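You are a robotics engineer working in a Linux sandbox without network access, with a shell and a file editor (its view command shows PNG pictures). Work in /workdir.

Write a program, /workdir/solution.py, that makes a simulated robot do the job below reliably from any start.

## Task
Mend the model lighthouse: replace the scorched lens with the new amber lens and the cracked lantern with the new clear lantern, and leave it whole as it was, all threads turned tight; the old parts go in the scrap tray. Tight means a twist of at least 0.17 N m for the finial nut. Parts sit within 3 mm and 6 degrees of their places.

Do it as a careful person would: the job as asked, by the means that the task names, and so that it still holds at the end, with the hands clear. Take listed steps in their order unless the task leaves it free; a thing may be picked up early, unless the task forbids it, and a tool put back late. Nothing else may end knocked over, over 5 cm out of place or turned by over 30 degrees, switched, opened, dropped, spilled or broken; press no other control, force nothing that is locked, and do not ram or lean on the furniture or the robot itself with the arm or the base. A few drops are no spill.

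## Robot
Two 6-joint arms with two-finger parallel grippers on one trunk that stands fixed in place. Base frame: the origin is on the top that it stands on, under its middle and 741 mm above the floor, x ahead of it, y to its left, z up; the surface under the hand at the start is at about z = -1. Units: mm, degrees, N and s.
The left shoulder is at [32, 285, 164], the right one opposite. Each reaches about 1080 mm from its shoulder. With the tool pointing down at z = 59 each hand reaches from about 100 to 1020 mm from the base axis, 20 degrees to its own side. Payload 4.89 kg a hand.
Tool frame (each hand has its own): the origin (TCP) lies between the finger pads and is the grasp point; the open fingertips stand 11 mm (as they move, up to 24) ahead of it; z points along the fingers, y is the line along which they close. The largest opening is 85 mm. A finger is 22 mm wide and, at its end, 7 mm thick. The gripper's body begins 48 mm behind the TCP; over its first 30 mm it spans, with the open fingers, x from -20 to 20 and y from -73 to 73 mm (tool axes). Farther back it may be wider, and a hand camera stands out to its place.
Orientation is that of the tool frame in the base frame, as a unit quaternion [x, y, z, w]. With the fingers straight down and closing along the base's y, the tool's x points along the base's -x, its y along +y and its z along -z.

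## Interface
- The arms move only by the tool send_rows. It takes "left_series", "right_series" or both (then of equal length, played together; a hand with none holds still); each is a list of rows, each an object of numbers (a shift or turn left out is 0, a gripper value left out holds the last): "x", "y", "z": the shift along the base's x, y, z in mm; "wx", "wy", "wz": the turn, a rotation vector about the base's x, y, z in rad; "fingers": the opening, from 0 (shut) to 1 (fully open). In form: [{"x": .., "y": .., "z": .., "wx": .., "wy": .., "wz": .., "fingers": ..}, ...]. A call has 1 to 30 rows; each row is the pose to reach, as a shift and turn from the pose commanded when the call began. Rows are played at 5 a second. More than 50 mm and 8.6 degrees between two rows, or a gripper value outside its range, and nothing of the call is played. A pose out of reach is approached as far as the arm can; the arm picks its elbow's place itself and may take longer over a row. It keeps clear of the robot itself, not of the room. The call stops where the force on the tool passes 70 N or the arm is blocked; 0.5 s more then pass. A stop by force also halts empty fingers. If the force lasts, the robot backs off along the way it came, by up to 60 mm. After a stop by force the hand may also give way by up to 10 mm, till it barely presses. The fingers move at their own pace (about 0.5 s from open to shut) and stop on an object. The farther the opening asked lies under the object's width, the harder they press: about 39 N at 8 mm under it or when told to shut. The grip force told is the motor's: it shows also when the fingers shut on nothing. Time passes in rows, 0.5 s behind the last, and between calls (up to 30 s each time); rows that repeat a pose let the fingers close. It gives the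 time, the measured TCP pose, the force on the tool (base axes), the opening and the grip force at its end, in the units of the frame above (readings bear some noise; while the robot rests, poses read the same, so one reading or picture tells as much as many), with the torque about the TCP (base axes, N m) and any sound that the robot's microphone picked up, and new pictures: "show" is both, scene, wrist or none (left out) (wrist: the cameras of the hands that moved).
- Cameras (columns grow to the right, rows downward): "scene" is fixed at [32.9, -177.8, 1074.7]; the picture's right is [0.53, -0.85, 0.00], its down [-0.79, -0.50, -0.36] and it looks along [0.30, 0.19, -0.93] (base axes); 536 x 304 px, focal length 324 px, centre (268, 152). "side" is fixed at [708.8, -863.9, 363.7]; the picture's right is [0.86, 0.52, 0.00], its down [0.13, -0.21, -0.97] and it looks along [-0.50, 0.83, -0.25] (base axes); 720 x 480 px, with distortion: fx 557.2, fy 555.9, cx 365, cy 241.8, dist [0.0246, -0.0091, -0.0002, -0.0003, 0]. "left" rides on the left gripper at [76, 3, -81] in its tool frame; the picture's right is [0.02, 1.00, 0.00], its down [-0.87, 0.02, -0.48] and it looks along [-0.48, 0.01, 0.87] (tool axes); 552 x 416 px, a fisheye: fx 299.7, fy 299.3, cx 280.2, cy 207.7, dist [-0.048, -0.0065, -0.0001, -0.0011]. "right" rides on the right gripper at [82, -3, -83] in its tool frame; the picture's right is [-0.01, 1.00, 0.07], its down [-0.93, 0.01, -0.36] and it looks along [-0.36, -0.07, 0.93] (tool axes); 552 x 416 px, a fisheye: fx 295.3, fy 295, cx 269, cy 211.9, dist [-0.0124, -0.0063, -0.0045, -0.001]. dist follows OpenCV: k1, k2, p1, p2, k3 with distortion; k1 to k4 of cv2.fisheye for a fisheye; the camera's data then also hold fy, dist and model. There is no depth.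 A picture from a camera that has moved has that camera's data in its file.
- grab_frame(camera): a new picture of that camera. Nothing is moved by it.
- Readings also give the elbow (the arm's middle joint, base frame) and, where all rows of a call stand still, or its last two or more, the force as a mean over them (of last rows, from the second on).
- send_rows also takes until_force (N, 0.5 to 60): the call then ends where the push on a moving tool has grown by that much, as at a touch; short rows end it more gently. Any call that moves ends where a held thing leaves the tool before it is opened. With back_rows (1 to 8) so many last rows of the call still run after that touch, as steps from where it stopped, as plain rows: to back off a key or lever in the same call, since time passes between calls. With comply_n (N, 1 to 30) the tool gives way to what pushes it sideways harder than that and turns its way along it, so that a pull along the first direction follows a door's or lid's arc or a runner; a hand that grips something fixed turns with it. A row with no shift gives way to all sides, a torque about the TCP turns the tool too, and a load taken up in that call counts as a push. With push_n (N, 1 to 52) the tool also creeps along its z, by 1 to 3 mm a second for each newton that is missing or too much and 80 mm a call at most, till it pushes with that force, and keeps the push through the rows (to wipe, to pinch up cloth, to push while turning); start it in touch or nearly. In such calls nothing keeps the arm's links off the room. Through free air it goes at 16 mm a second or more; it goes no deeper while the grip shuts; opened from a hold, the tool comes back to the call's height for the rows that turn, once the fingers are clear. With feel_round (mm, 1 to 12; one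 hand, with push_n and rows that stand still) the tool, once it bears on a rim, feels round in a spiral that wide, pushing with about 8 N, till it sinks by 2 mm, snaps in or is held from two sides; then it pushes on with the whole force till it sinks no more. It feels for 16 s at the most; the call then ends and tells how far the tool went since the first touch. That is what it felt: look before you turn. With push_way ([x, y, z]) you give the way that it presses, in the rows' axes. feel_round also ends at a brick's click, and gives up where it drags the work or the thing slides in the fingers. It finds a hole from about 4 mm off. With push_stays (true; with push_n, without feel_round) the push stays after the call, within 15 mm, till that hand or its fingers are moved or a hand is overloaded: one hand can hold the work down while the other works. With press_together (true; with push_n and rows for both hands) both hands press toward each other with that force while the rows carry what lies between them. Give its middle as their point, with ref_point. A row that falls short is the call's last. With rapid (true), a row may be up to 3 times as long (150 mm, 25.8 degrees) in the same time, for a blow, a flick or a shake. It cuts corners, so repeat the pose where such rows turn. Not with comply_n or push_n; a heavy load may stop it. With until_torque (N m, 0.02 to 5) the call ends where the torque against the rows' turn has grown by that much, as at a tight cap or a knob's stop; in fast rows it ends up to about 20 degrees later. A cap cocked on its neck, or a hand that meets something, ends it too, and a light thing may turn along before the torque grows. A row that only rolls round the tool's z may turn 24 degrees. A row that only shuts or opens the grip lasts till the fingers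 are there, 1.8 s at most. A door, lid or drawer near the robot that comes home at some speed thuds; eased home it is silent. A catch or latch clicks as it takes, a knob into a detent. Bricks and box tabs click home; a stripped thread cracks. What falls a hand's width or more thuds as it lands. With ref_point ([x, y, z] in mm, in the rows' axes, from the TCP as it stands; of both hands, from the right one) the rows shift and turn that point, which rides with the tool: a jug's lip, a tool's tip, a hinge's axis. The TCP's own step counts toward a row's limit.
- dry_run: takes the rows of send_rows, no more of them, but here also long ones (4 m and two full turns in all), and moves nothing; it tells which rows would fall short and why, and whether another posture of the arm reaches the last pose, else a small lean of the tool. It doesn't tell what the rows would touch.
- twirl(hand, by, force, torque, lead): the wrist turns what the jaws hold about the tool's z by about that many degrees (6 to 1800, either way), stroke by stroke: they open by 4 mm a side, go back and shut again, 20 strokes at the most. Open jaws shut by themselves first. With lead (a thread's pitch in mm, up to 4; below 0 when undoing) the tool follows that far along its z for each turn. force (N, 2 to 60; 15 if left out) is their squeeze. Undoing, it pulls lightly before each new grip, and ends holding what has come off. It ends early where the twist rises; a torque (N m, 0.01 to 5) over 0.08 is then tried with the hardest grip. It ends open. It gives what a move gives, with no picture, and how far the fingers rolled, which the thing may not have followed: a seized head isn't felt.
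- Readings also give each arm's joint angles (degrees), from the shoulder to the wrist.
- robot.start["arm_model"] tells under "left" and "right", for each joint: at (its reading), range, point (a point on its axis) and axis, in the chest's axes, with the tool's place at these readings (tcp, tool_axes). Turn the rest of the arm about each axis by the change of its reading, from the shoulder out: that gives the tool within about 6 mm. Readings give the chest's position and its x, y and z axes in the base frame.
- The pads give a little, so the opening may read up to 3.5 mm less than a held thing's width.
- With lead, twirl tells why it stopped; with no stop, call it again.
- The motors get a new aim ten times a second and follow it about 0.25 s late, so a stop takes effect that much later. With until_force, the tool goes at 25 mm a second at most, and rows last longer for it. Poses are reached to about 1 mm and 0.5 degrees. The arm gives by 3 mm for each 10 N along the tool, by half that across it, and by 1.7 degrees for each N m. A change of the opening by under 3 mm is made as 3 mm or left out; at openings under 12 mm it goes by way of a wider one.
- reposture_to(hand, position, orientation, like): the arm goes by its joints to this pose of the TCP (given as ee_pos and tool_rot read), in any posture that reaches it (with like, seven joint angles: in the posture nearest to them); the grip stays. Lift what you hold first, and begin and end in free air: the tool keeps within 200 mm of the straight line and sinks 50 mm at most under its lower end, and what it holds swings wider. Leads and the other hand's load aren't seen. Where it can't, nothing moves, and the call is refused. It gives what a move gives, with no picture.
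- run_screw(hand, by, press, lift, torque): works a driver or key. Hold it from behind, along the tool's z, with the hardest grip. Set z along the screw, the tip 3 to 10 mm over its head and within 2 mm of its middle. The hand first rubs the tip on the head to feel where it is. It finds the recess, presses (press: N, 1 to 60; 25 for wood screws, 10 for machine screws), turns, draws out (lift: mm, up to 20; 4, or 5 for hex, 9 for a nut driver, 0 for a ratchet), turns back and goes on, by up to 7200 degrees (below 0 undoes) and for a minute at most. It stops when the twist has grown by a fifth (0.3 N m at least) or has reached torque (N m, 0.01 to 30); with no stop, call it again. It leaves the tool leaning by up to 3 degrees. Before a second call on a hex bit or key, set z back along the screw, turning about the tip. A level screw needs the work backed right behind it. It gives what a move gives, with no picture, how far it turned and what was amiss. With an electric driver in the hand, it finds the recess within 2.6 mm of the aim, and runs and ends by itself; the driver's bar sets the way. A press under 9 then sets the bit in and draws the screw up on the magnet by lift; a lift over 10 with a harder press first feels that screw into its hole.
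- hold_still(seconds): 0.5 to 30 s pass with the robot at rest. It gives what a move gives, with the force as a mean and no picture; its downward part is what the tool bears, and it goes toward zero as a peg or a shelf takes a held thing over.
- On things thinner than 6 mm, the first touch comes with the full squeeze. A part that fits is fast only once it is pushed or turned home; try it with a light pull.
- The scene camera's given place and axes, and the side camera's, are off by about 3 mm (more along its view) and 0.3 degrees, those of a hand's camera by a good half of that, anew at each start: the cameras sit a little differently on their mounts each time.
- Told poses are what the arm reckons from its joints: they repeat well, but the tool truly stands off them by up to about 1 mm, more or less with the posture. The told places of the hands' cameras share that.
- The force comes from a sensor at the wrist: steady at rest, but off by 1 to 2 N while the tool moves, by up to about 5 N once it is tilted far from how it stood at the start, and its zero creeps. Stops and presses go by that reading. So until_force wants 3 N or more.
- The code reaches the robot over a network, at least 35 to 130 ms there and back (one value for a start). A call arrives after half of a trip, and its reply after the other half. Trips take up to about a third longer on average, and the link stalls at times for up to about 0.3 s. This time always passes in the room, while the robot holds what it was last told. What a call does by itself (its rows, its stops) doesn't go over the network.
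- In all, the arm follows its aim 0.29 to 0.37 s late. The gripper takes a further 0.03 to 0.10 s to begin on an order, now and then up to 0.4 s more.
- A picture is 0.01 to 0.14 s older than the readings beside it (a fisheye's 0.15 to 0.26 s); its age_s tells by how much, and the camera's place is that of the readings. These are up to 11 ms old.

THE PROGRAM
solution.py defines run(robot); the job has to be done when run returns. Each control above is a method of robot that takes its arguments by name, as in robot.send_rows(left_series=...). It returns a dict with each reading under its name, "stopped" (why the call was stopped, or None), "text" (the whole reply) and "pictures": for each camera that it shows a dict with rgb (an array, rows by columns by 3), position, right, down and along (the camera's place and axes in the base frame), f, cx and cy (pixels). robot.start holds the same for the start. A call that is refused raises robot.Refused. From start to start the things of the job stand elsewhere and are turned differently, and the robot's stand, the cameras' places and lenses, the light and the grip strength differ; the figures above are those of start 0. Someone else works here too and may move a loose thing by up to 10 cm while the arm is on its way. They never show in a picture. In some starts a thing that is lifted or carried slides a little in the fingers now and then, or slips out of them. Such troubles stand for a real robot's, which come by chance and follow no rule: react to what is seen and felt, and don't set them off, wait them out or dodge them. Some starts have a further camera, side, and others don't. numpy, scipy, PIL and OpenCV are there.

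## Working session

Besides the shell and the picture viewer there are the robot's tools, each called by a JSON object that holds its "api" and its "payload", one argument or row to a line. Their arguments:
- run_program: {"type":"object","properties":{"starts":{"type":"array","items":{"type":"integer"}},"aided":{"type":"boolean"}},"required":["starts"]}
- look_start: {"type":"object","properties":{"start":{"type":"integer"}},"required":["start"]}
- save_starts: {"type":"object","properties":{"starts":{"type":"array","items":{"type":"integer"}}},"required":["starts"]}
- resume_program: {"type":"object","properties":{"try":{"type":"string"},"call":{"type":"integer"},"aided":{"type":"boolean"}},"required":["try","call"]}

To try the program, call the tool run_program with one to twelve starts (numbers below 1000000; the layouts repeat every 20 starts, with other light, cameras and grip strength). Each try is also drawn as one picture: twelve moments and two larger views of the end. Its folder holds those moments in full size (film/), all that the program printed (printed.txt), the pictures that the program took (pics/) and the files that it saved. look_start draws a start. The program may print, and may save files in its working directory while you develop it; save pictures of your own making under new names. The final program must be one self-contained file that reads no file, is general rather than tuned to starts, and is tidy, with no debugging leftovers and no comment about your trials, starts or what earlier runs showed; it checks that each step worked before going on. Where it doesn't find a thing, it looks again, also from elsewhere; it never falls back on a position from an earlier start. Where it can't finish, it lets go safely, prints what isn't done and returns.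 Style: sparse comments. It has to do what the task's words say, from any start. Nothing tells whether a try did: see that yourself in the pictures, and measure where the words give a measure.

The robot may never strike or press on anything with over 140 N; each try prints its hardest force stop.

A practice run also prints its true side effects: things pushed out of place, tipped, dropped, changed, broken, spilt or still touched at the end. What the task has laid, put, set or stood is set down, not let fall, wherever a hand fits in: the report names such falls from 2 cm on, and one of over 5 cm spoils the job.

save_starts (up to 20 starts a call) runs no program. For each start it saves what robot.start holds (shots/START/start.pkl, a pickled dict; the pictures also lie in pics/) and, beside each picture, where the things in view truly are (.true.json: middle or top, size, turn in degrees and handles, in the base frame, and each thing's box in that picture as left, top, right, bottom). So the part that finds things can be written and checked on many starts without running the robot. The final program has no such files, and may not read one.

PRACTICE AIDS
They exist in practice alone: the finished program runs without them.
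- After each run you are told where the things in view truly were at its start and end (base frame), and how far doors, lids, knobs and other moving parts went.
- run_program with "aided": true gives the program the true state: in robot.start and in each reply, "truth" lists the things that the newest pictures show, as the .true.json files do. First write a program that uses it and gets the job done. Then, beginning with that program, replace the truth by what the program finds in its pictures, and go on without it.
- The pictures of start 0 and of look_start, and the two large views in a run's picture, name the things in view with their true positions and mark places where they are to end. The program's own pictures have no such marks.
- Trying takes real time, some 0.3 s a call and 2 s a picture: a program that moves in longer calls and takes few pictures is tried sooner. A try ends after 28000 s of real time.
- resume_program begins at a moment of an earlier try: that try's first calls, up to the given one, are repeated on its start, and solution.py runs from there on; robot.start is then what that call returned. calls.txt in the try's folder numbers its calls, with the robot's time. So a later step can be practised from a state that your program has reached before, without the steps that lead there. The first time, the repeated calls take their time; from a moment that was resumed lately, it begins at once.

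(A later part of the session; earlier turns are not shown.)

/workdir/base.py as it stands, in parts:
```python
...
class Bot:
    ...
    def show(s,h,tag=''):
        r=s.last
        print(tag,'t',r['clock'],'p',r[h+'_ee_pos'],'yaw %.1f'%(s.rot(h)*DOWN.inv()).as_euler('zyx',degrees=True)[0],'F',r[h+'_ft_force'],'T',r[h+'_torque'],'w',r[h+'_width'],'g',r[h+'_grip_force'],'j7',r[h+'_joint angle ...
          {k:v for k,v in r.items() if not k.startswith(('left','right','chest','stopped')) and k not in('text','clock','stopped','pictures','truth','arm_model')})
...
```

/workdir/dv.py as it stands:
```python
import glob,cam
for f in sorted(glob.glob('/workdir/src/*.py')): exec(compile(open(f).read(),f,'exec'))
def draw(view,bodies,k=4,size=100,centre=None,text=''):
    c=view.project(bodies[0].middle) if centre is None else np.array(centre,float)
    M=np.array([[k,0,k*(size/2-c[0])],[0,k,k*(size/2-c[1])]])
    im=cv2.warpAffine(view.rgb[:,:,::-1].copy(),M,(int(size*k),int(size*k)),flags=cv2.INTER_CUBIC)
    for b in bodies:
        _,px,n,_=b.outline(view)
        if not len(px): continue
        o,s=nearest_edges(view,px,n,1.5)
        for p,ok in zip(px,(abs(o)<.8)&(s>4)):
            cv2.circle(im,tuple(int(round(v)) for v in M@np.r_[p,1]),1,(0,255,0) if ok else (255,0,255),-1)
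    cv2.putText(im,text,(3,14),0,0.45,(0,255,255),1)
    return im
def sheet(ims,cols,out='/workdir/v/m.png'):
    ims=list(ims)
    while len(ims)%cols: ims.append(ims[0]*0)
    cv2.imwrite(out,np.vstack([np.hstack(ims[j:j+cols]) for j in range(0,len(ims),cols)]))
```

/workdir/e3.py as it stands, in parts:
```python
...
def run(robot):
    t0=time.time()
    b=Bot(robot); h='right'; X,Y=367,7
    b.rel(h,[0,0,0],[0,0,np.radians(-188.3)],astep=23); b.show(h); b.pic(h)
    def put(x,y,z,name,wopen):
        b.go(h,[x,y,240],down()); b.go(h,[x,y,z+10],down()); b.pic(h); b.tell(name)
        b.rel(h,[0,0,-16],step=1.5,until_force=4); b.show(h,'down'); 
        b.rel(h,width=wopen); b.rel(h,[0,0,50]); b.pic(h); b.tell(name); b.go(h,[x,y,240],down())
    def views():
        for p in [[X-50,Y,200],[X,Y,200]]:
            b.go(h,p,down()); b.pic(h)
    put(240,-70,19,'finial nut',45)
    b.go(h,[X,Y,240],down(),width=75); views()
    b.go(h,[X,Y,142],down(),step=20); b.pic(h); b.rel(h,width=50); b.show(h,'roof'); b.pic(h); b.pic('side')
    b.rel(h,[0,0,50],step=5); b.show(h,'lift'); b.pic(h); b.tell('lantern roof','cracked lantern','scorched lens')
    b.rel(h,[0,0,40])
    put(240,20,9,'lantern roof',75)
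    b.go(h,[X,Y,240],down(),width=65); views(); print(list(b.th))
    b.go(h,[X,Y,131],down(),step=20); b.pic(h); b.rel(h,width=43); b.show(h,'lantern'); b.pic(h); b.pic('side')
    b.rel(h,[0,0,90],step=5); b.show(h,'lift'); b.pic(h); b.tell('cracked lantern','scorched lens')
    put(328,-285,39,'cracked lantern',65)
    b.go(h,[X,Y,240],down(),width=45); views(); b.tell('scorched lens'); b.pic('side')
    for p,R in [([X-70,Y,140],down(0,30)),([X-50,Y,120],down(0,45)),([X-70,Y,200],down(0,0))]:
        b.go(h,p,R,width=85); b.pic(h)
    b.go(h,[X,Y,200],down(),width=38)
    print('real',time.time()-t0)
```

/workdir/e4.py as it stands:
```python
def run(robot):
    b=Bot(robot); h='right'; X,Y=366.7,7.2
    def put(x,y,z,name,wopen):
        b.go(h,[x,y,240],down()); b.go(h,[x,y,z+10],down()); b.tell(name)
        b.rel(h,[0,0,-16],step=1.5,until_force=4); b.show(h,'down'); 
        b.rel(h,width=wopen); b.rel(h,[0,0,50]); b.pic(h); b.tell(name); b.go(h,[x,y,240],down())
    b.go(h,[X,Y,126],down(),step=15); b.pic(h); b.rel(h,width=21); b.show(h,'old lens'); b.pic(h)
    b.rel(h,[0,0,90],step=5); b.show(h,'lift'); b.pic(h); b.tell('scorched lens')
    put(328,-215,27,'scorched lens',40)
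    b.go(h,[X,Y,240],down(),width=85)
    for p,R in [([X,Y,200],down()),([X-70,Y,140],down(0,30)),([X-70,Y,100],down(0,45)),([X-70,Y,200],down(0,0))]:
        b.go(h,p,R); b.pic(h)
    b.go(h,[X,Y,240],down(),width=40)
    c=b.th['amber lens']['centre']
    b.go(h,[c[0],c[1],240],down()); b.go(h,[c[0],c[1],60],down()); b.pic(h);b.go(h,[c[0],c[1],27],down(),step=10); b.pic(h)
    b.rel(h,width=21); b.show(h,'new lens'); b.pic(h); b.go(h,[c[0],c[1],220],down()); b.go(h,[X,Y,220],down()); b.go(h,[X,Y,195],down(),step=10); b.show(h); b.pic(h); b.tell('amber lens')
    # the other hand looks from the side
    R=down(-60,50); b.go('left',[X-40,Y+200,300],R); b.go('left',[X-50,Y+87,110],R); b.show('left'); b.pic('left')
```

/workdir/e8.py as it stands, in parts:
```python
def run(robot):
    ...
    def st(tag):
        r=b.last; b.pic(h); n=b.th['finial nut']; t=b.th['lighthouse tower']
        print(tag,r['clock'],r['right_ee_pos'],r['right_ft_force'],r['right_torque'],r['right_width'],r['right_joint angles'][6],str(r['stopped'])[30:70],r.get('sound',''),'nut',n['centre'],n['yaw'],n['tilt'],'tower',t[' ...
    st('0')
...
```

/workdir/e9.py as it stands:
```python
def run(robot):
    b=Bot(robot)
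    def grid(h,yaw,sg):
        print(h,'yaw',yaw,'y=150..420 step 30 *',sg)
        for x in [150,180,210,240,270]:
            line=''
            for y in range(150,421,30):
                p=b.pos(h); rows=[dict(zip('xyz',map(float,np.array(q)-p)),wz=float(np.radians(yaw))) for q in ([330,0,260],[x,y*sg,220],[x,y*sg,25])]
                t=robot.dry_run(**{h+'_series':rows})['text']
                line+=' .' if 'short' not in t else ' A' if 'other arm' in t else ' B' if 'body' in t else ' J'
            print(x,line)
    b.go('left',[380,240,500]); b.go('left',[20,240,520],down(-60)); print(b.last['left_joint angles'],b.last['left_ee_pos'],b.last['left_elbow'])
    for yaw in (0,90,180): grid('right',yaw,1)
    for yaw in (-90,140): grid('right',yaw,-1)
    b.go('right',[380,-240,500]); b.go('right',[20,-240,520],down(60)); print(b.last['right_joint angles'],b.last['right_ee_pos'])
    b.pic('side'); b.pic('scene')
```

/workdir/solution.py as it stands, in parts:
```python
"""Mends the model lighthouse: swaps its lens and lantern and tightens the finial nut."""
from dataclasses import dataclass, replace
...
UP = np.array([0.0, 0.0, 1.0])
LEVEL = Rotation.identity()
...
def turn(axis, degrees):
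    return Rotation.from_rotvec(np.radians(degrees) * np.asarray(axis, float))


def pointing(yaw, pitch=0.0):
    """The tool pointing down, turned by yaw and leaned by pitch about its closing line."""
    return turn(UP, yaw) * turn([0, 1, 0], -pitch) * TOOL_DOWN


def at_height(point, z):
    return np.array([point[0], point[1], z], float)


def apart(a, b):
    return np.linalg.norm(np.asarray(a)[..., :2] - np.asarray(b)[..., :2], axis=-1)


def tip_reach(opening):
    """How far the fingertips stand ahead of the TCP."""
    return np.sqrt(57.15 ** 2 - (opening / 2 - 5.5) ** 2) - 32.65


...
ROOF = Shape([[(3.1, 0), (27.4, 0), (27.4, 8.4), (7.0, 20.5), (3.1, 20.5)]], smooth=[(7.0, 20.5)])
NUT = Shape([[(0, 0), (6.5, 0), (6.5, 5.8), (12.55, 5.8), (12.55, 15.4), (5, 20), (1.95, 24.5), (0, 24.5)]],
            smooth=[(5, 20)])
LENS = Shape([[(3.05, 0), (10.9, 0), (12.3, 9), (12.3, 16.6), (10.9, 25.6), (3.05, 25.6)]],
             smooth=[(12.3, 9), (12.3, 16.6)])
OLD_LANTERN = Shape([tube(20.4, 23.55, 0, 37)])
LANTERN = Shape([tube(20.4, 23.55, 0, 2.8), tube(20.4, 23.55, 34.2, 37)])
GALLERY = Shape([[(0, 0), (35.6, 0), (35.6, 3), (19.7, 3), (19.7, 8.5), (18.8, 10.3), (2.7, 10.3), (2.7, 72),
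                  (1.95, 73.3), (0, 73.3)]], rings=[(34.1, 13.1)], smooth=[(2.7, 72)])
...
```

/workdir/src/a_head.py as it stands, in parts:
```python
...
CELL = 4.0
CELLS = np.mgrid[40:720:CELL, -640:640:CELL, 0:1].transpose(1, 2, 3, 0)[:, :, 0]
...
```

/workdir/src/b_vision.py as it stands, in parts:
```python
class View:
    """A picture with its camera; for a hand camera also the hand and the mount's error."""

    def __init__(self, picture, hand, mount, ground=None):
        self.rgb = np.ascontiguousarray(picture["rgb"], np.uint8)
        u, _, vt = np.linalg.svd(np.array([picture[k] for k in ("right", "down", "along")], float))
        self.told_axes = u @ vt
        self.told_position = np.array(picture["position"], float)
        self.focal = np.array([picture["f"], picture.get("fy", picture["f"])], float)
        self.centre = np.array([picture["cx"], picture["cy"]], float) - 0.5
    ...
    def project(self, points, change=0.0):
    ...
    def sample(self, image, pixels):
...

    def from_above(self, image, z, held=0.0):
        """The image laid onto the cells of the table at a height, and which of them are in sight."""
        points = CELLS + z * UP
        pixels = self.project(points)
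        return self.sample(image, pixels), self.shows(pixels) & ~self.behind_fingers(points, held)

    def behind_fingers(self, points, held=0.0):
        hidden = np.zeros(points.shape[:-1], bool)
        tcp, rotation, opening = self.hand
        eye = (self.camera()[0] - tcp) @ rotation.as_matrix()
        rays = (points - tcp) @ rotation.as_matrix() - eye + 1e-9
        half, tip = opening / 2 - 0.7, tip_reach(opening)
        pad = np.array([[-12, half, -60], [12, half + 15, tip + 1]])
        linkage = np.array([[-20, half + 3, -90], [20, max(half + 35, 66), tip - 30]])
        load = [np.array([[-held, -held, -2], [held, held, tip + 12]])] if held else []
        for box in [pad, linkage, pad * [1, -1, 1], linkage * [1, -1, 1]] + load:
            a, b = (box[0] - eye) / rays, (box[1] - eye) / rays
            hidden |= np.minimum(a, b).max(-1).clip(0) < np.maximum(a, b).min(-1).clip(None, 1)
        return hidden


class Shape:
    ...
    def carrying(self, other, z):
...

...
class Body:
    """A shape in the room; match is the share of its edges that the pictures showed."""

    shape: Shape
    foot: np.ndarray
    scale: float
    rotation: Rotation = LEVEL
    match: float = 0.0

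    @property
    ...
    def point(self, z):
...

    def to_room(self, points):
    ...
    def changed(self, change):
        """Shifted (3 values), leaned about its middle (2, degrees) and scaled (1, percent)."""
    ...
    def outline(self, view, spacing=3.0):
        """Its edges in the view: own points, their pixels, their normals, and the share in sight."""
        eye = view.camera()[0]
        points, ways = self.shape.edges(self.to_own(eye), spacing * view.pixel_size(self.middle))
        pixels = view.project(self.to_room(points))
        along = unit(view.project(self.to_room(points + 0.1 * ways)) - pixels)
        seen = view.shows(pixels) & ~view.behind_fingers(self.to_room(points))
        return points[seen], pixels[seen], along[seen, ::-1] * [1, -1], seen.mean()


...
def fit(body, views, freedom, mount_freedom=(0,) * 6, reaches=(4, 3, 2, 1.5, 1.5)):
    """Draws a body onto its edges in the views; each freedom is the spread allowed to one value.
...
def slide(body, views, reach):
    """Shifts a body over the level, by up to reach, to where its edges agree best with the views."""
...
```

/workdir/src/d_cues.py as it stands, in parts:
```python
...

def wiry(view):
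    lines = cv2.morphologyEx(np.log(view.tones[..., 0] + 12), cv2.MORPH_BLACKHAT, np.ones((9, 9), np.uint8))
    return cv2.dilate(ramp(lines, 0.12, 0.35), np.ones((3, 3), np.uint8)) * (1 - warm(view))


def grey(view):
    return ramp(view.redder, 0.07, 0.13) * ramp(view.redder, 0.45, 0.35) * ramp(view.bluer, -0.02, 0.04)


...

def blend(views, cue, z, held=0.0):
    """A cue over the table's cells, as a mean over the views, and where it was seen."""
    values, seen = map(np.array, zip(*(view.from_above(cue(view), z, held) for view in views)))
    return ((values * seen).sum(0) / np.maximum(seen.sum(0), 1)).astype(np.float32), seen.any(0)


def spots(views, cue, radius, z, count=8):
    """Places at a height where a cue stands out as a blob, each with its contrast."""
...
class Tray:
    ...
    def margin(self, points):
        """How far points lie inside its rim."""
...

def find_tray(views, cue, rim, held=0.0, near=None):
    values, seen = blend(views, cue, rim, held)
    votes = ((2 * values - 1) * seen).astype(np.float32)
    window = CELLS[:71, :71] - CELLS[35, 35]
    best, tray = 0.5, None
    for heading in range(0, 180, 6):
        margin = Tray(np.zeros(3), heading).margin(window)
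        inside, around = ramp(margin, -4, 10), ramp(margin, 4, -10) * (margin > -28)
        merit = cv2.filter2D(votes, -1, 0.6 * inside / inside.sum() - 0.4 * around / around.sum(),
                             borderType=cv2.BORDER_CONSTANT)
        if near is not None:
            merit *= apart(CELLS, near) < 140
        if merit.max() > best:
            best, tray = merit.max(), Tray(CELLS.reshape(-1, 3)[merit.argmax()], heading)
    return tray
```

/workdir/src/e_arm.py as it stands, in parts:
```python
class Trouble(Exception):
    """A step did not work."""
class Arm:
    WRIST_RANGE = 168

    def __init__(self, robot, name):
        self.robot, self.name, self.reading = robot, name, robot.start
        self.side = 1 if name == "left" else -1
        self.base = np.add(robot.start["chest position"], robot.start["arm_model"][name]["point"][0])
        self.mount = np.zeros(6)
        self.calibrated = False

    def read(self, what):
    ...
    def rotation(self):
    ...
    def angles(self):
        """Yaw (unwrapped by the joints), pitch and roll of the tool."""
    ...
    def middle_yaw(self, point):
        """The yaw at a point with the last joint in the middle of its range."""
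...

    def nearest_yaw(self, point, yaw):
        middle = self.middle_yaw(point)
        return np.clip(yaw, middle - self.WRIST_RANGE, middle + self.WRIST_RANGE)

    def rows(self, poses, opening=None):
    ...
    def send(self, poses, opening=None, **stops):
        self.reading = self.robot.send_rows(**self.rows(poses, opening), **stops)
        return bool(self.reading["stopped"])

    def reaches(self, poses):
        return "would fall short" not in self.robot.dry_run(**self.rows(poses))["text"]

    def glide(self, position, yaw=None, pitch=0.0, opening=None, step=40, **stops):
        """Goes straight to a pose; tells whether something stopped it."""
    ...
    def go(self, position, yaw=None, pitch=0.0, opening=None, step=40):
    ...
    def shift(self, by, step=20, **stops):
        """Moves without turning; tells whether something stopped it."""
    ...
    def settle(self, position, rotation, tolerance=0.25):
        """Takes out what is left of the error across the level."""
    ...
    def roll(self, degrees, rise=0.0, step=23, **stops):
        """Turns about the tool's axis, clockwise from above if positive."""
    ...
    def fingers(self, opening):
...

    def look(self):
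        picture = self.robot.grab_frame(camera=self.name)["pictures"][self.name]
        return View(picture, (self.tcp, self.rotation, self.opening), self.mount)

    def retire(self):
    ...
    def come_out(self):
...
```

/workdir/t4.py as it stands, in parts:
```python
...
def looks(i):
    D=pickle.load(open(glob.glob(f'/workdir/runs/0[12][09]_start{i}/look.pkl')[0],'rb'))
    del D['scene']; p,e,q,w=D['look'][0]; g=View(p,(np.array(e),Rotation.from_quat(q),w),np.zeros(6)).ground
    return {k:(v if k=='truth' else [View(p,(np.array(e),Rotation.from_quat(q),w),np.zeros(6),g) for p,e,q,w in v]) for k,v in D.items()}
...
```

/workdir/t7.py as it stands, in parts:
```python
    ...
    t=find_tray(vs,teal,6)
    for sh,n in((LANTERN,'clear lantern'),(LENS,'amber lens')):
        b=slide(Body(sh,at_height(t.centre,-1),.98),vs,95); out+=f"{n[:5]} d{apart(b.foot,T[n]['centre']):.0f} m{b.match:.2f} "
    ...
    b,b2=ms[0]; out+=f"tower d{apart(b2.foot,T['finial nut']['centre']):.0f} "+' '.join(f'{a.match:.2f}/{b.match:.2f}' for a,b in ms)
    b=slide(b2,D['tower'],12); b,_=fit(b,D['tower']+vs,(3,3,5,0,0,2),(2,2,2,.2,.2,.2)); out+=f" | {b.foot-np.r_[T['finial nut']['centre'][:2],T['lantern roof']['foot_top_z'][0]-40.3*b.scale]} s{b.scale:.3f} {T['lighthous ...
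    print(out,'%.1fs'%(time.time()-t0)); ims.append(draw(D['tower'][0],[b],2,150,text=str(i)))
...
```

View /workdir/v/m.png

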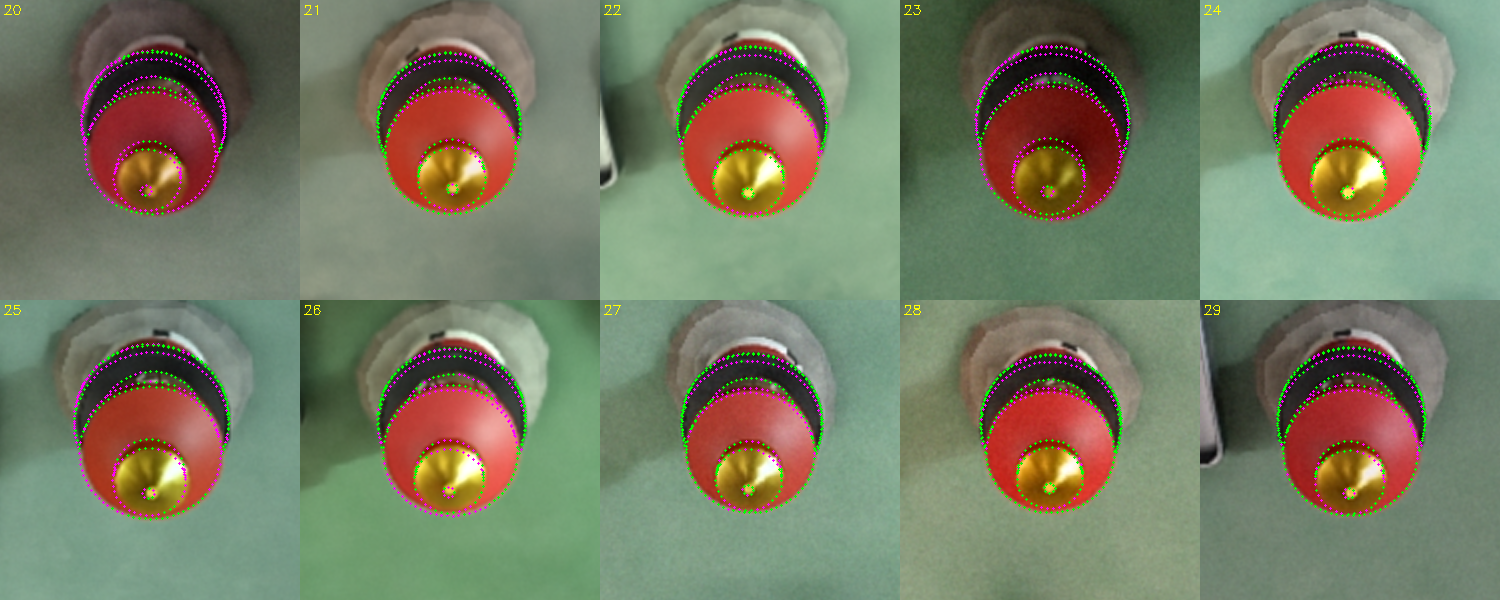

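```bash
cd /workdir && python3 - <<'EOF'
import re
s=open('/workdir/src/b_vision.py').read()
s=s.replace("def from_above(self, image, z, held=0.0):","def from_above(self, image, z):").replace("~self.behind_fingers(points, held)","~self.behind_hand(points)")
s=s.replace("def behind_fingers(self, points, held=0.0):","def behind_hand(self, points):").replace("view.behind_fingers(","view.behind_hand(")
s=s.replace("tcp, rotation, opening = self.hand","tcp, rotation, opening, held = self.hand")
s=s.replace('"""A picture with its camera; for a hand camera also the hand and the mount\'s error."""','"""A hand camera\'s picture, with the hand as it stood and the error of the camera\'s mount."""')
open('/workdir/src/b_vision.py','w').write(s)
s=open('/workdir/src/d_cues.py').read()
s=s.replace(", held=0.0","").replace(", held)",")")
s=s[:s.index('def wiry')]+s[s.index('def grey'):]
open('/workdir/src/d_cues.py','w').write(s)
s=open('/workdir/src/e_arm.py').read()
s=s.replace('''    def look(self):
        picture = self.robot.grab_frame(camera=self.name)["pictures"][self.name]
        return View(picture, (self.tcp, self.rotation, self.opening), self.mount)
''','''    def touch_down(self, depth):
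        """Sinks gently by up to depth; tells whether it met something."""
        return self.shift(-depth * UP, step=2.0, until_force=4)

    def press(self, force):
        """Bears down on what it holds until the wrist reads this force."""
        for _ in range(4):
            if abs(self.push - force) < 2:
                break
            self.shift(UP * np.clip(0.27 * (self.push - force), -4, 7), step=2.0)

    def look(self, held=0.0):
        picture = self.robot.grab_frame(camera=self.name)["pictures"][self.name]
        view = View(picture, (self.tcp, self.rotation, self.opening, held), self.mount, self.ground)
        self.ground = view.ground
        return view
''').replace("        self.calibrated = False\n","        self.ground = None\n        self.calibrated = False\n")
open('/workdir/src/e_arm.py','w').write(s)
s=open('/workdir/t4.py').read().replace("Rotation.from_quat(q),w)","Rotation.from_quat(q),w,0)"); open('/workdir/t4.py','w').write(s)
EOF
cat > src/f_bench.py <<'EOF'
@dataclass(eq=False)
class Part:
    """seat: its foot over the gallery's; grip: fingertips over its foot; squeeze: opening under its width."""

    name: str
    shape: Shape
    cue: object
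    seat: float
    grip: float
    squeeze: float
    body: Body = None


class Bench:
    """What is known of the things on the table."""

    GALLERY_HEIGHT, ROCK_RADIUS, TRAY_FLOOR, SCRAP_RIM, SPARES_RIM = 93, 64, 4, 25, 11

    def __init__(self):
        self.nut = Part("finial nut", NUT, yellow, 60.8, 4.5, 25)
        self.roof = Part("roof", ROOF, red, 40.3, 2.2, 5)
        self.old_lantern = Part("cracked lantern", OLD_LANTERN, warm, 3, 17, 4)
        self.old_lens = Part("scorched lens", LENS, brown, 10.3, 5, 4)
        self.lantern = Part("clear lantern", LANTERN, None, 3, 17, 4)
        self.lens = Part("amber lens", LENS, yellow, 10.3, 5, 4)
        self.parts = [self.nut, self.roof, self.old_lantern, self.old_lens, self.lantern, self.lens]
        self.stack = [self.old_lens, self.old_lantern, self.roof, self.nut]
        self.gallery = self.scrap = self.spares = self.clutter = None
        self.bad_spots = []

    @property
    def table(self):
        return self.gallery.point(-self.GALLERY_HEIGHT)[2]

    def tower_shape(self):
        shape = GALLERY
        for part in self.stack:
            shape = shape.carrying(part.shape, part.seat)
        return shape

    @property
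    def tower(self):
        return replace(self.gallery, shape=self.tower_shape())

    @tower.setter
    def tower(self, body):
        self.gallery = replace(body, shape=GALLERY)

    def seated(self, part):
        return Body(part.shape, self.gallery.point(part.seat), self.gallery.scale)

    def loose(self, but=None):
        return [p.body for p in self.parts if p.body and p is not but and p not in self.stack]

    def trays(self):
        return [(t, rim) for t, rim in ((self.scrap, self.SCRAP_RIM), (self.spares, self.SPARES_RIM)) if t]

    def floor(self, point):
        in_tray = any(tray.margin(point) > 0 for tray, _ in self.trays())
        return at_height(point, self.table + self.TRAY_FLOOR * in_tray)

    def chart(self, views):
        """Finds the lighthouse, the trays and all else that stands about; tells whether that worked."""
        shape = self.tower_shape()
        found = [slide(Body(shape, at_height(p, 86), 0.98), views, 22) for p, _ in spots(views, red, 27, 135, 5)]
        tower = max(found, key=lambda body: body.match, default=None)
        if tower is None or tower.match < 0.3:
            return False
        self.tower = fit(tower, views, (3, 3, 6, 0, 0, 2))[0]
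        self.scrap = find_tray(views, grey, self.table + self.SCRAP_RIM)
        self.spares = find_tray(views, teal, self.table + self.SPARES_RIM)
        taken = blend(views, bare, self.table)[0] < 0.55
        taken &= apart(CELLS, tower.foot) > self.ROCK_RADIUS + 25
        for tray, _ in self.trays():
            taken &= tray.margin(CELLS) < -28
        taken &= ndimage.uniform_filter(taken.astype(float), 5) > 0.25
        self.clutter = ndimage.distance_transform_edt(~np.pad(taken[1:-1, 1:-1], 1, constant_values=True)) * CELL
        return self.scrap is not None

    def from_clutter(self, points):
        cells = np.moveaxis((points - CELLS[0, 0])[..., :2] / CELL, -1, 0)
        return ndimage.map_coordinates(self.clutter, cells, order=1)

    def room(self, points, but=None):
        """How far points are, on the level, from the known things that reach up to them."""
        posts = [(self.gallery.foot, self.ROCK_RADIUS, self.table + 25), (self.gallery.foot, 38, self.table + 185)]
        posts += [(b.middle, b.shape.radius + 1, b.middle[2] + b.shape.radius) for b in self.loose(but)]
        gaps = [(apart(points, centre) - radius, top) for centre, radius, top in posts]
        gaps += [(np.abs(tray.margin(points)) - 6, self.table + rim) for tray, rim in self.trays()]
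        return np.min([np.maximum(gap, 3 * (points[..., 2] - top)) for gap, top in gaps], axis=0)

    def crowding(self, tcp, rotation, opening, but=None):
        """How badly a hand at this pose is hemmed in."""
        half, tip = opening / 2, tip_reach(opening)
        hand = [(x, y, z) for x in (-11, 0, 11) for y, z in ((half, tip), (half + 8, tip), (half + 16, tip - 25))]
        hand += [(x, y, z) for x in (-20, 20) for y, z in ((max(half + 30, 64), tip - 55), (74, -70))]
        hand += [(-40, 20, -80), (60, 25, -60), (110, 25, -60)]
        points = tcp + rotation.apply(np.vstack([hand, np.multiply(hand, [1, -1, 1])]))
        return max(0, 14 - self.room(points, but).min()) + np.clip(40 - self.from_clutter(points), 0, None).mean() / 2

    def free_spots(self, arms, near, but=None):
        """Clear places on the table that both arms reach, the best first."""
        cells = CELLS.reshape(-1, 3) + self.table * UP
        merit = np.minimum(np.minimum(self.room(cells, but), self.from_clutter(cells) - 40), 70)
        merit -= 0.12 * apart(cells, near) + 2 * np.clip(190 - cells[:, 0], 0, None)
        for centre, radius in [(arm.base, 300) for arm in arms] + [(spot, 70) for spot in self.bad_spots]:
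            merit -= 500 * (apart(cells, centre) < radius)
        for _ in range(6):
            spot = cells[merit.argmax()]
            yield spot
            merit -= 500 * (apart(cells, spot) < 50)

    def scrap_spots(self, part, arm):
        """Places in the scrap tray that an arm reaches, the best first."""
        places = np.array([self.floor(self.scrap.spot(a, b)) for a in range(-48, 49, 8) for b in range(-28, 29, 7)])
        room = self.room(places, part) - part.shape.radius
        merit = np.minimum(room, 24) + 0.05 * apart(places, self.scrap.centre) + 0.02 * places[:, 0]
        usable = (apart(places, arm.base) > Arm.NEAREST) & (room > 9)
        return places[usable][np.argsort(-merit[usable])]


EOF
cat > src/g_job.py <<'EOF'
class Job:
    LOOKOUTS = [(310, -220, 0), (310, 0, 0), (310, 220, 0), (420, 150, 50), (300, 0, 120), (420, -150, -50)]
    PECKS = [(0, 0), (0.9, 0), (-0.9, 0), (0, 0.9), (0, -0.9), (1.8, 0), (-1.8, 0), (1, 1), (-1, -1), (1, -1), (-1, 1)]
    THREAD_PITCH, TIGHT = 1.0, 0.30

    def __init__(self, robot):
        self.arms = [Arm(robot, "right"), Arm(robot, "left")]
        self.arm = self.arms[0]
        self.bench = Bench()
        self.held = self.in_hand = None

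    # Getting about

    def look(self):
        return self.arm.look(self.held.shape.radius if self.held else 0.0)

    def travel(self, position, yaw=None, pitch=0.0, opening=None):
        """Goes to a pose, over the top of whatever stands in between."""
        arm, bench = self.arm, self.bench
        yaw = arm.nearest_yaw(position, arm.yaw if yaw is None else yaw)
        if apart(position, arm.tcp) > 30 or abs(yaw - arm.yaw) > 20:
            path = np.linspace(arm.tcp, position, 30)
            clear = 110 if apart(path, bench.gallery.foot).min() > 160 else 240
            clear = max(clear, np.interp(bench.from_clutter(path).min(), [40, 70, 110, 130], [330, 240, 240, 0]))
            z = max(bench.table + clear, position[2])
            if arm.tcp[2] < z - 5:
                arm.go(at_height(arm.tcp, z), pitch=arm.angles[1])
            arm.go(at_height(position, z), yaw, pitch, opening)
            if z < position[2] + 1:
                return
        arm.go(position, yaw, pitch, opening)

    def best_yaw(self, tcp, opening, part):
        """The handiest yaw at which the hand can come down to a place, or None."""
        arm = self.arm
        yaws = arm.middle_yaw(tcp) + np.arange(-160, 161, 10)
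        cost = [self.bench.crowding(tcp, pointing(y), opening, part) + abs(y - arm.yaw) / 60 for y in yaws]
        for yaw in yaws[np.argsort(cost)]:
            above = [(at_height(tcp, 250), pointing(y)) for y in np.linspace(arm.nearest_yaw(tcp, arm.yaw), yaw, 4)]
            if arm.reaches(above + [(tcp - 3 * UP, pointing(yaw))]):
                return yaw
        return None

    def employ(self, able):
        """Brings an arm to work for which able holds, if need be the other one."""
        if not able(self.arm):
            self.arm.retire()
            self.arm = self.arms[self.arm is self.arms[0]]
            self.arm.come_out()
            self.arm.go([310, 0, 450], 0)
            self.look()
        if not self.arm.calibrated:
            self.calibrate()

    # Finding things

    def lookouts(self):
        for x, y, yaw in self.LOOKOUTS:
            self.travel(np.array([x, -y * self.arm.side, 450.0]), -yaw * self.arm.side)
            yield self.look()

    def survey(self):
        self.arms[1].retire()
        views = []
        for view in self.lookouts():
            views.append(view)
            if len(views) >= 3 and self.bench.chart(views[-3:]):
                break
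        else:
            raise Trouble("the lighthouse or the scrap tray is not to be seen")
        bench = self.bench
        for part in (bench.lens, bench.lantern) if bench.spares else ():
            part.body = slide(Body(part.shape, bench.floor(bench.spares.centre), bench.gallery.scale), views[-3:], 95)

    def spot_tower(self, views, reach):
        tower = slide(self.bench.tower, views[-1:], reach)
        if tower.match > 0.22:
            tower = fit(tower, views, (3, 3, 0.2 if self.arm.calibrated else 3, 0, 0, 0))[0]
            if tower.match > 0.42:
                self.bench.tower = tower
                return True
        return False

    def find_tower(self, height, back=0.0, opening=None):
        """Brings the tool over the tower, this far above its rod and behind it, and gives the view from there."""
        arm, bench = self.arm, self.bench
        for _ in range(4):
            top = bench.gallery.point(GALLERY.height)
            yaw = arm.nearest_yaw(top, arm.yaw, spare=15)
            self.travel(top + pointing(yaw).apply([-back, 0, -height]), yaw, opening=opening)
            view = self.look()
            if self.spot_tower([view], 14):
                if apart(bench.gallery.foot, top) < 10:
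                    return view
                continue
            arm.go(at_height(arm.tcp, bench.table + 380))
            if not self.spot_tower([self.look()], 130):
                any(self.spot_tower([view], 200) for view in self.lookouts())
        raise Trouble("the lighthouse is not to be seen")

    def calibrate(self):
        """Learns how the camera sits on the hand by looking at the tower from all round."""
        arm, bench = self.arm, self.bench
        views = [self.find_tower(100, opening=85)]
        top = bench.gallery.point(GALLERY.height + 20)
        yaw = arm.yaw
        for back, rise, pitch in ((45, 35, 0), (0, 10, -22), (0, 10, 22)):
            position = top + pointing(yaw).apply([-back, 0, -rise])
            if arm.reaches([(position, pointing(yaw, pitch))]):
                arm.go(position, yaw, pitch)
                views.append(self.look())
        arm.go(top, yaw)
        for offset in (120, 30, -60, -150):
            arm.roll(arm.yaw - arm.middle_yaw(top) - offset)
            views.append(self.look())
        arm.go(top + 80 * UP)
        views.append(self.look())
        tower, change = fit(bench.tower, views, (5, 5, 5, 0, 0, 3), (2, 2, 2, 0.2, 0.2, 0.2), (12, 9, 6, 4, 3, 2, 1.5, 1.5))
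        if tower.match < 0.42:
            raise Trouble("the views of the lighthouse do not agree")
        bench.tower = tower
        arm.mount, arm.calibrated = arm.mount + change, True

    def recognise(self, part, guess, views, reach):
        body = slide(guess, views[-1:], reach)
        if body.match < 0.2:
            return None
        body = fit(body, views, (3, 3, 1, 0, 0, 0.3))[0]
        return body if body.match > 0.42 and coloured(body, part.cue, views[-1]) else None

    def guesses(self, part):
        """Where a part may be: where it was last, then wherever it seems to show from farther off."""
        bench = self.bench
        last = part.body.foot if part.body else bench.gallery.foot
        if part.body:
            yield part.body
        for view in self.lookouts():
            upright = Body(part.shape, bench.floor(last), bench.gallery.scale)
            if part.cue:
                places = [(p, 16) for p, _ in spots([view], part.cue, part.shape.radius, bench.table + 14, 12)]
            else:
                places = [(last, 180)]
            found = [slide(replace(upright, foot=bench.floor(p)), [view], reach) for p, reach in places]
            found = [b for b in found if b.match > 0.25 and all(apart(b.foot, o.foot) > 20 for o in bench.loose(part))]
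            yield from sorted(found, key=lambda b: apart(b.foot, last) / 1000 - b.match)[:2]

    def width(self, part):
        return 2 * part.shape.radius * self.bench.gallery.scale

    def grip_point(self, part, body):
        return body.foot + (part.grip + tip_reach(self.width(part))) * UP

    def find(self, part):
        """Brings the open hand over a loose part and gives the view from there."""
        opening = self.width(part) + 16
        for guess in self.guesses(part):
            self.employ(lambda arm: apart(arm.base, guess.foot) > Arm.NEAREST)
            tcp = self.grip_point(part, guess)
            self.travel(tcp + 90 * UP, self.best_yaw(tcp, opening, part), opening=opening)
            view = self.look()
            body = self.recognise(part, guess, [view], 18)
            if body:
                part.body = body
                return view
        raise Trouble(f"the {part.name} is not to be found")

    # Holding things

    @property
    def load(self):
        """The held part as it is in the room."""
        arm, own = self.arm, self.in_hand
        return replace(own, foot=arm.tcp + arm.rotation.apply(own.foot), rotation=arm.rotation * own.rotation)

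    @load.setter
    def load(self, body):
        back = self.arm.rotation.inv()
        self.in_hand = replace(body, foot=back.apply(body.foot - self.arm.tcp), rotation=back * body.rotation)

    def holding(self, part):
        return abs(self.arm.opening - self.width(part) + 0.7) < 2.8 and self.arm.read("grip_force") > 8

    def shut_on(self, part):
        self.arm.fingers(max(self.width(part) - part.squeeze, 0))
        if not self.holding(part):
            self.arm.fingers(self.width(part) + 16)
            raise Trouble(f"the fingers missed the {part.name}")

    def note_load(self, part, body):
        self.held = part
        body = replace(body, rotation=turn(UP, self.arm.yaw))
        self.load = fit(body, [self.arm.look()], (1, 1, 0.05, 0.1, 0.3, 1))[0]

    def check_load(self):
        """Looks whether the held part has slid in the fingers."""
        view, before = self.arm.look(), self.load
        guesses = [before.changed(np.array([0, 0, -drop, 0, lean, 0])) for drop in (0, 3, 6, 10) for lean in (0, -9, 9)]
        best = fit(before, [view], (2, 2, 2, 0.3, 4, 0), reaches=(2, 1.5, 1.5))[0]
        if best.match < 0.8 * before.match:
            guesses = sorted((slide(g, [view], 5) for g in guesses), key=lambda body: -body.match)[:4]
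            best = max([best] + [fit(g, [view], (3, 3, 3, 0.3, 8, 0))[0] for g in guesses], key=lambda body: body.match)
        points, pixels, normals, _ = before.outline(view)
        if np.abs(((view.project(best.to_room(points)) - pixels) * normals).sum(-1)).mean() > 0.4:
            self.load = best

    def lower_round(self, part, body):
        """Lowers the open fingers round a part."""
        tcp = self.grip_point(part, body)
        self.arm.settle(tcp, pointing(self.arm.yaw), 0.5)
        if self.arm.shift(UP * (tcp[2] - self.arm.tcp[2]), step=4, until_force=5):
            self.arm.shift(1.5 * UP)
            if self.arm.tcp[2] > tcp[2] + 4:
                raise Trouble(f"the fingers met something beside the {part.name}")

    def pick_up(self, part):
        views = [self.find(part)]
        arm = self.arm
        arm.go(self.grip_point(part, part.body) + (part.shape.height - part.grip + 8) * UP)
        for lower in (True, False):
            views.append(self.look())
            body = self.recognise(part, part.body, views, 4)
            if not body:
                raise Trouble(f"the {part.name} has moved")
            part.body = body
            if lower:
                self.lower_round(part, body)
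        self.shut_on(part)
        self.note_load(part, part.body)
        arm.go(arm.tcp + 40 * UP, step=15)

    def take_off(self, part):
        arm, bench = self.arm, self.bench
        views = [self.find_tower(40, opening=self.width(part) + 16)]
        body = self.recognise(part, bench.seated(part), views, 2)
        if not body:
            raise Trouble(f"the {part.name} is not on the tower")
        arm.go(self.grip_point(part, body) + (part.shape.height - part.grip + 5) * UP)
        self.lower_round(part, body)
        body = self.recognise(part, body, views + [self.look()], 2)
        if not body:
            raise Trouble("the lighthouse has moved")
        arm.settle(body.foot, pointing(arm.yaw), 0.35)
        self.shut_on(part)
        self.lift_off(part, body)

    def lift_off(self, part, body):
        self.note_load(part, body)
        self.bench.stack.remove(part)
        part.body = body
        if self.arm.shift(UP * (self.bench.gallery.point(GALLERY.height + 10) - body.foot)[2], step=5, until_force=9):
            raise Trouble(f"the {part.name} did not come off the rod")

    def take(self, part):
        if self.held is part:
            return
        if part not in self.bench.stack:
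            self.pick_up(part)
        elif part is self.bench.nut:
            self.unscrew()
        else:
            self.take_off(part)

    def pose_for(self, foot, yaw):
        """The TCP and pitch that stand the held part upright at a place."""
        axis = self.in_hand.axis
        pitch = np.degrees(np.arctan2(-axis[0], -axis[2]))
        pitch = pitch if abs(pitch) > 1.5 else 0.0
        return foot - pointing(yaw, pitch).apply(self.in_hand.foot), pitch

    def release(self):
        part, arm = self.held, self.arm
        part.body = replace(self.load, rotation=LEVEL, scale=self.bench.gallery.scale)
        arm.fingers(self.width(part) + 12)
        self.held = None

    def set_down(self, places):
        """Stands the held part on the first of the places that the hand gets to."""
        part, arm = self.held, self.arm
        for place in places:
            yaw = self.best_yaw(self.pose_for(place, arm.yaw)[0], self.width(part) + 12, part)
            if yaw is not None:
                break
        else:
            raise Trouble(f"there is no place for the {part.name}")
        self.travel(self.pose_for(place + 50 * UP, yaw)[0], yaw)
        self.check_load()
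        tcp, pitch = self.pose_for(place + 8 * UP, yaw)
        if arm.glide(tcp, yaw, pitch, step=5, until_force=5) or not arm.touch_down(18) \
                or self.load.foot[2] > place[2] + 6 or not self.holding(part):
            self.bench.bad_spots.append(place)
            raise Trouble(f"the {part.name} did not come to stand")
        self.release()
        arm.shift(50 * UP)

    def put_on_rod(self, deep_enough):
        """Lowers the held part over the rod until it rests, with its foot under this height."""
        part, arm, bench = self.held, self.arm, self.bench
        view = self.find_tower(self.in_hand.foot[2] + 25, back=45)
        yaw = arm.yaw
        arm.go(self.pose_for(bench.gallery.point(GALLERY.height + 14), yaw)[0], yaw)
        if part is not bench.roof and not self.spot_tower([view, self.look()], 3):
            raise Trouble("the lighthouse has moved")
        for peck in self.PECKS:
            self.check_load()
            foot = at_height(bench.gallery.foot, self.load.foot[2]) + pointing(yaw).apply([*peck, 0])
            tcp, pitch = self.pose_for(foot, yaw)
            if abs(pitch - arm.angles[1]) > 1:
                arm.go(tcp, yaw, pitch)
            arm.settle(tcp, pointing(yaw, pitch))
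            met = arm.touch_down(self.load.foot[2] - bench.gallery.point(part.seat - 4)[2])
            if not met or not self.holding(part):
                break
            if self.load.foot[2] < bench.gallery.point(deep_enough)[2]:
                return
            arm.shift(2.5 * UP)
        raise Trouble(f"the {part.name} did not go onto the tower")

    # The nut

    def grip_nut(self, foot, way):
        """Takes the nut anew, with the wrist wound back for a stroke one way (1 tightens)."""
        arm, nut = self.arm, self.bench.nut
        self.held = None
        arm.fingers(self.width(nut) + 12)
        tcp = self.grip_point(nut, Body(NUT, foot, 1.0))
        arm.roll(arm.yaw - arm.middle_yaw(tcp) - way * Arm.WRIST_RANGE, rise=tcp[2] - arm.tcp[2])
        arm.settle(tcp, pointing(arm.yaw), 0.4)
        unloaded = arm.push, arm.twist
        self.shut_on(nut)
        return unloaded

    def stroke_left(self, way):
        return self.arm.yaw - self.arm.middle_yaw(self.arm.tcp) + way * Arm.WRIST_RANGE

    def reach_for_nut(self):
        bench, nut = self.bench, self.bench.nut
        views = [self.find_tower(60, opening=self.width(nut) + 16)]
        body = max((fit(replace(bench.seated(nut), foot=bench.gallery.point(nut.seat + z)), views,
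                        (0.2, 0.2, 2, 0, 0, 0))[0] for z in (0, 3, 6)), key=lambda b: b.match)
        foot = at_height(bench.gallery.foot, body.foot[2])
        self.lower_round(nut, replace(body, foot=foot))
        if not self.spot_tower(views + [self.look()], 3):
            raise Trouble("the lighthouse has moved")
        return at_height(bench.gallery.foot, foot[2])

    def comes_free(self, unloaded):
        """Tries the nut with a light pull."""
        start = self.arm.tcp[2]
        for _ in range(8):
            if self.arm.push < unloaded - 1.5:
                return False
            if self.arm.tcp[2] > start + 3:
                return True
            self.arm.shift(0.7 * UP)
        return False

    def unscrew(self):
        arm, nut = self.arm, self.bench.nut
        foot, turns = self.reach_for_nut(), 0.0
        for stroke in range(16):
            unloaded, _ = self.grip_nut(foot + min(turns, 7) * self.THREAD_PITCH * UP, -1)
            begun = arm.yaw
            if stroke == 0:
                # Bearing down keeps the tower from turning along.
                arm.press(unloaded + 22)
                arm.roll(-40, step=4)
                arm.press(unloaded)
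            arm.roll(self.stroke_left(-1), rise=-self.stroke_left(-1) / 360 * self.THREAD_PITCH)
            turns += (arm.yaw - begun) / 360
            if turns > 4 and self.comes_free(unloaded):
                body = Body(NUT, arm.tcp - self.grip_point(nut, Body(NUT, np.zeros(3), 1.0)), self.bench.gallery.scale)
                self.lift_off(nut, fit(body, [arm.look()], (0.1, 0.1, 2, 0, 0, 0.5))[0])
                return
        raise Trouble("the nut does not come off")

    def screw_on(self):
        arm, bench = self.arm, self.bench
        foot = self.load.foot if self.held else self.reach_for_nut()
        seat = bench.seated(bench.nut).foot
        for _ in range(14):
            self.grip_nut(at_height(seat, max(foot[2], seat[2])), 1)
            begun = arm.yaw
            snug = arm.roll(self.stroke_left(1), step=12, push_n=6, until_torque=0.08)
            foot = foot - (begun - arm.yaw) / 360 * self.THREAD_PITCH * UP
            if snug and self.tighten(at_height(seat, max(foot[2], seat[2]))):
                return
        raise Trouble("the nut does not get tight")

    def tighten(self, foot):
        arm = self.arm
        unloaded, slack = self.grip_nut(foot, 1)
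        arm.press(unloaded + 20)
        for _ in range(16):
            missing = self.TIGHT - (arm.twist - slack)
            if missing <= 0:
                break
            arm.roll(np.clip(missing / 0.04, 1.5, 5))
        arm.press(unloaded)
        arm.fingers(self.width(self.bench.nut) + 16)
        return missing <= 0

    # The steps

    def park(self, part):
        self.employ(self.reaches_scrap)
        self.take(part)
        self.set_down(self.bench.free_spots(self.arms, self.bench.gallery.foot, part))

    def reaches_scrap(self, arm):
        return apart(arm.base, self.bench.scrap.centre) > Arm.NEAREST - 5

    def discard(self, part):
        bench = self.bench
        self.employ(self.reaches_scrap)
        self.take(part)
        self.travel(at_height(bench.scrap.centre, bench.table + 240))
        tray = find_tray([self.look()], grey, bench.table + bench.SCRAP_RIM, bench.scrap.centre)
        bench.scrap = tray or bench.scrap
        self.set_down(bench.scrap_spots(part, self.arm))

    def install(self, part):
        self.take(part)
        self.put_on_rod(part.seat + 2.5)
        self.release()
        self.bench.stack.append(part)
        self.arm.shift(UP * (self.bench.gallery.point(GALLERY.height + 40) - self.arm.tcp)[2])

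    def fasten(self, nut):
        if nut not in self.bench.stack:
            self.take(nut)
            self.put_on_rod(GALLERY.height - 3)
            self.bench.stack.append(nut)
        self.screw_on()
        self.arm.shift(80 * UP)

    def steps(self):
        bench = self.bench
        return [(self.park, bench.nut), (self.park, bench.roof), (self.discard, bench.old_lantern),
                (self.discard, bench.old_lens), (self.install, bench.lens), (self.install, bench.lantern),
                (self.install, bench.roof), (self.fasten, bench.nut)]


def run(robot):
    job = Job(robot)
    job.survey()
    for step, part in job.steps():
        step(part)
EOF
python3 - <<'EOF'
s=open('/workdir/src/e_arm.py').read()
s=s.replace("    WRIST_RANGE = 168\n","    WRIST_RANGE, NEAREST = 168, 272\n")
s=s.replace('''    def nearest_yaw(self, point, yaw):
        middle = self.middle_yaw(point)
        return np.clip(yaw, middle - self.WRIST_RANGE, middle + self.WRIST_RANGE)
''','''    def nearest_yaw(self, point, yaw, spare=0):
        middle, span = self.middle_yaw(point), self.WRIST_RANGE - spare
        return np.clip(yaw, middle - span, middle + span)
''')
open('/workdir/src/e_arm.py','w').write(s)
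s=open('/workdir/src/d_cues.py').read()
s=s.replace('''def blend(''','''def coloured(body, cue, view):
    """Whether a body shows its colour in the view."""
    if cue is None:
        return True
    _, pixels, _, _ = body.outline(view)
    return view.sample(cue(view), 0.85 * pixels + 0.15 * view.project(body.middle)).mean() > 0.3


def blend(''')
open('/workdir/src/d_cues.py','w').write(s)
EOF
cat > harness.py <<'EOF'


# ---- development harness ----
import pickle, time, traceback, functools, inspect
np.set_printoptions(precision=2, suppress=True, linewidth=200)
NAMES={'finial nut':'finial nut','roof':'lantern roof','cracked lantern':'cracked lantern','scorched lens':'scorched lens','clear lantern':'clear lantern','amber lens':'amber lens'}
class H: log=[]; depth=0; n=0; clock=0; T={}; job=None; views=[]; notes=[]; states=[]
def say(*a): H.log.append(f'{H.n:4d} {H.clock:6.1f} '+'  '*H.depth+' '.join(str(x) for x in a))
def note(*a): say('!!',*a); H.notes.append(f'[{H.n}] '+' '.join(str(x) for x in a))
def short(x):
    if isinstance(x,Body): return f'B({x.foot} s{x.scale:.3f} t{x.tilt:.1f} m{x.match:.2f})'
    if isinstance(x,Part): return x.name
    if isinstance(x,View): return f'V{x.id}'
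    if isinstance(x,Tray): return f'Tray({x.centre[:2]},{x.heading})'
    if isinstance(x,(list,tuple)): return '['+','.join(short(y) for y in x[:12])+']'
    if isinstance(x,float): return f'{x:.2f}'
    if isinstance(x,np.ndarray): return str(x) if x.size<8 else f'arr{x.shape}'
    if callable(x) or inspect.isgenerator(x) or isinstance(x,Rotation): return '.'
    return str(x)
class Spy:
    def __init__(s,r): s.r=r; s.start=r.start; s.Refused=r.Refused
    def __getattr__(s,k):
        def call(**kw):
            r=getattr(s.r,k)(**kw); H.n+=1; H.clock=r.get('clock',H.clock)
            for t in r.get('truth') or []:
                if isinstance(t,dict) and 'centre' in t: H.T[t['name']]=dict(t,n=H.n)
            if k=='send_rows':
                h='left' if 'left_series' in kw else 'right'
                extra={q:v for q,v in r.items() if not q.startswith(('left_','right_','chest','stopped')) and 'joints allow' not in q and q not in('text','clock','pictures','truth','arm_model')}
                say('>',h[0],len(kw[h+'_series']),{q:v for q,v in kw.items() if 'series' not in q} or '',r[h+'_ee_pos'],'j7',r[h+'_joint angles'][6],'F',r[h+'_ft_force'],'Tz',r[h+'_torque'][2],'w',r[h+'_width'],'g',r[h+'_grip_force'],str(r['stopped'] or '')[:70],str(extra or '')[:150])
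                if extra and any('sound' in q or 'hear' in q for q in extra): note(str(extra)[:100])
            if k=='dry_run' and 'would fall short' in r['text']: say('dry',r['text'][:130].replace('\n',' '))
            return r
        return call
def tru(name):
    t=H.T.get(name); return f"{name}@{t['n']} {t['centre']} z{t['foot_top_z']} yaw{t['yaw']} tilt{t['tilt']}" if t else ''
def trace(owner,name,quiet=False):
    f=owner[name] if isinstance(owner,dict) else getattr(owner,name)
    @functools.wraps(f)
    def g(*a,**k):
        args=a if isinstance(owner,dict) else a[1:]
        if not quiet: say(name,*[short(x) for x in args],k or '')
        H.depth+=1
        try: r=f(*a,**k)
        except Trouble as e:
            if not getattr(e,'told',0): e.told=1; note('TROUBLE in',name,':',e)
            raise
        finally: H.depth-=1
        if quiet: say(name,short(args[1]) if len(args)>1 else '','->',short(r))
        elif r is not None: say('<-',name,short(r))
        j=H.job
        if name in('note_load','check_load') and j.held:
            say('   load',short(j.load),'mid',j.load.middle,'in hand',j.in_hand.foot,tru(NAMES[j.held.name]))
            if name=='check_load' and (np.linalg.norm(j.in_hand.foot-H.ref.foot)>0.01): note('slid',j.held.name,j.in_hand.foot-H.ref.foot,'tilt %.1f m%.2f'%(180-j.in_hand.tilt,j.in_hand.match))
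            H.ref=j.in_hand
        if name in('calibrate','find_tower','screw_on','unscrew'): say('   tower',short(j.bench.gallery),'table %.1f'%j.bench.table,'mount',j.arm.mount,tru('lighthouse tower'),tru('finial nut'))
        if name=='touch_down' and j.held: say('   foot over gallery %.2f over table %.2f'%((j.load.foot[2]-j.bench.gallery.foot[2])/j.bench.gallery.scale,j.load.foot[2]-j.bench.table)); H.touch=getattr(H,'touch',0)+1
        return r
    if isinstance(owner,dict): owner[name]=g
    else: setattr(owner,name,g)
for cls in Job.__mro__[:-1]:
  for n,f in list(vars(cls).items()):
    if inspect.isfunction(f) and not n.startswith('_') and not inspect.isgeneratorfunction(f) and n not in('look','width','grip_point','holding','pose_for','stroke_left','reaches_scrap','steps'): trace(cls,n)
for n in('fit','slide','find_tray','coloured'): trace(globals(),n,True)
trace(Arm,'touch_down')
_look=Arm.look
def look(s,*a,**k):
    v=_look(s,*a,**k); v.id=H.n; H.views.append((H.n,s.name,(v.hand[0],v.hand[1].as_quat(),*v.hand[2:]),v.mount,v.ground,{k:t for k,t in H.T.items() if t['n']==H.n})); return v
Arm.look=look
_rod=Job.put_on_rod
def rod(s,*a):
    H.touch=0; n=s.held.name
    try: return _rod(s,*a)
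    finally:
        if H.touch!=1: note('pecks',n,H.touch)
Job.put_on_rod=rod
_init=Job.__init__
def init(s,r): H.job=s; _init(s,r)
Job.__init__=init
_run=run
def run(robot):
    t0=time.process_time()
    try: _run(Spy(robot))
    except Exception: note(traceback.format_exc()[-500:])
    finally:
        open('log.txt','w').write('\n'.join(H.log)+'\n'); pickle.dump(H.views,open('views.pkl','wb'))
        print('\n'.join(H.notes[:25])); print('cpu %.0f'%(time.process_time()-t0))
EOF
cat > mk.sh <<'EOF'
#!/bin/bash
# mk.sh dev|final
cd /workdir; if [ "$1" = final ]; then cat src/*.py > solution.py; else cat src/*.py harness.py $2 > solution.py; fi; python3 -c "import solution"
EOF
chmod +x mk.sh; ./mk.sh dev
```

```text
(no output)
```

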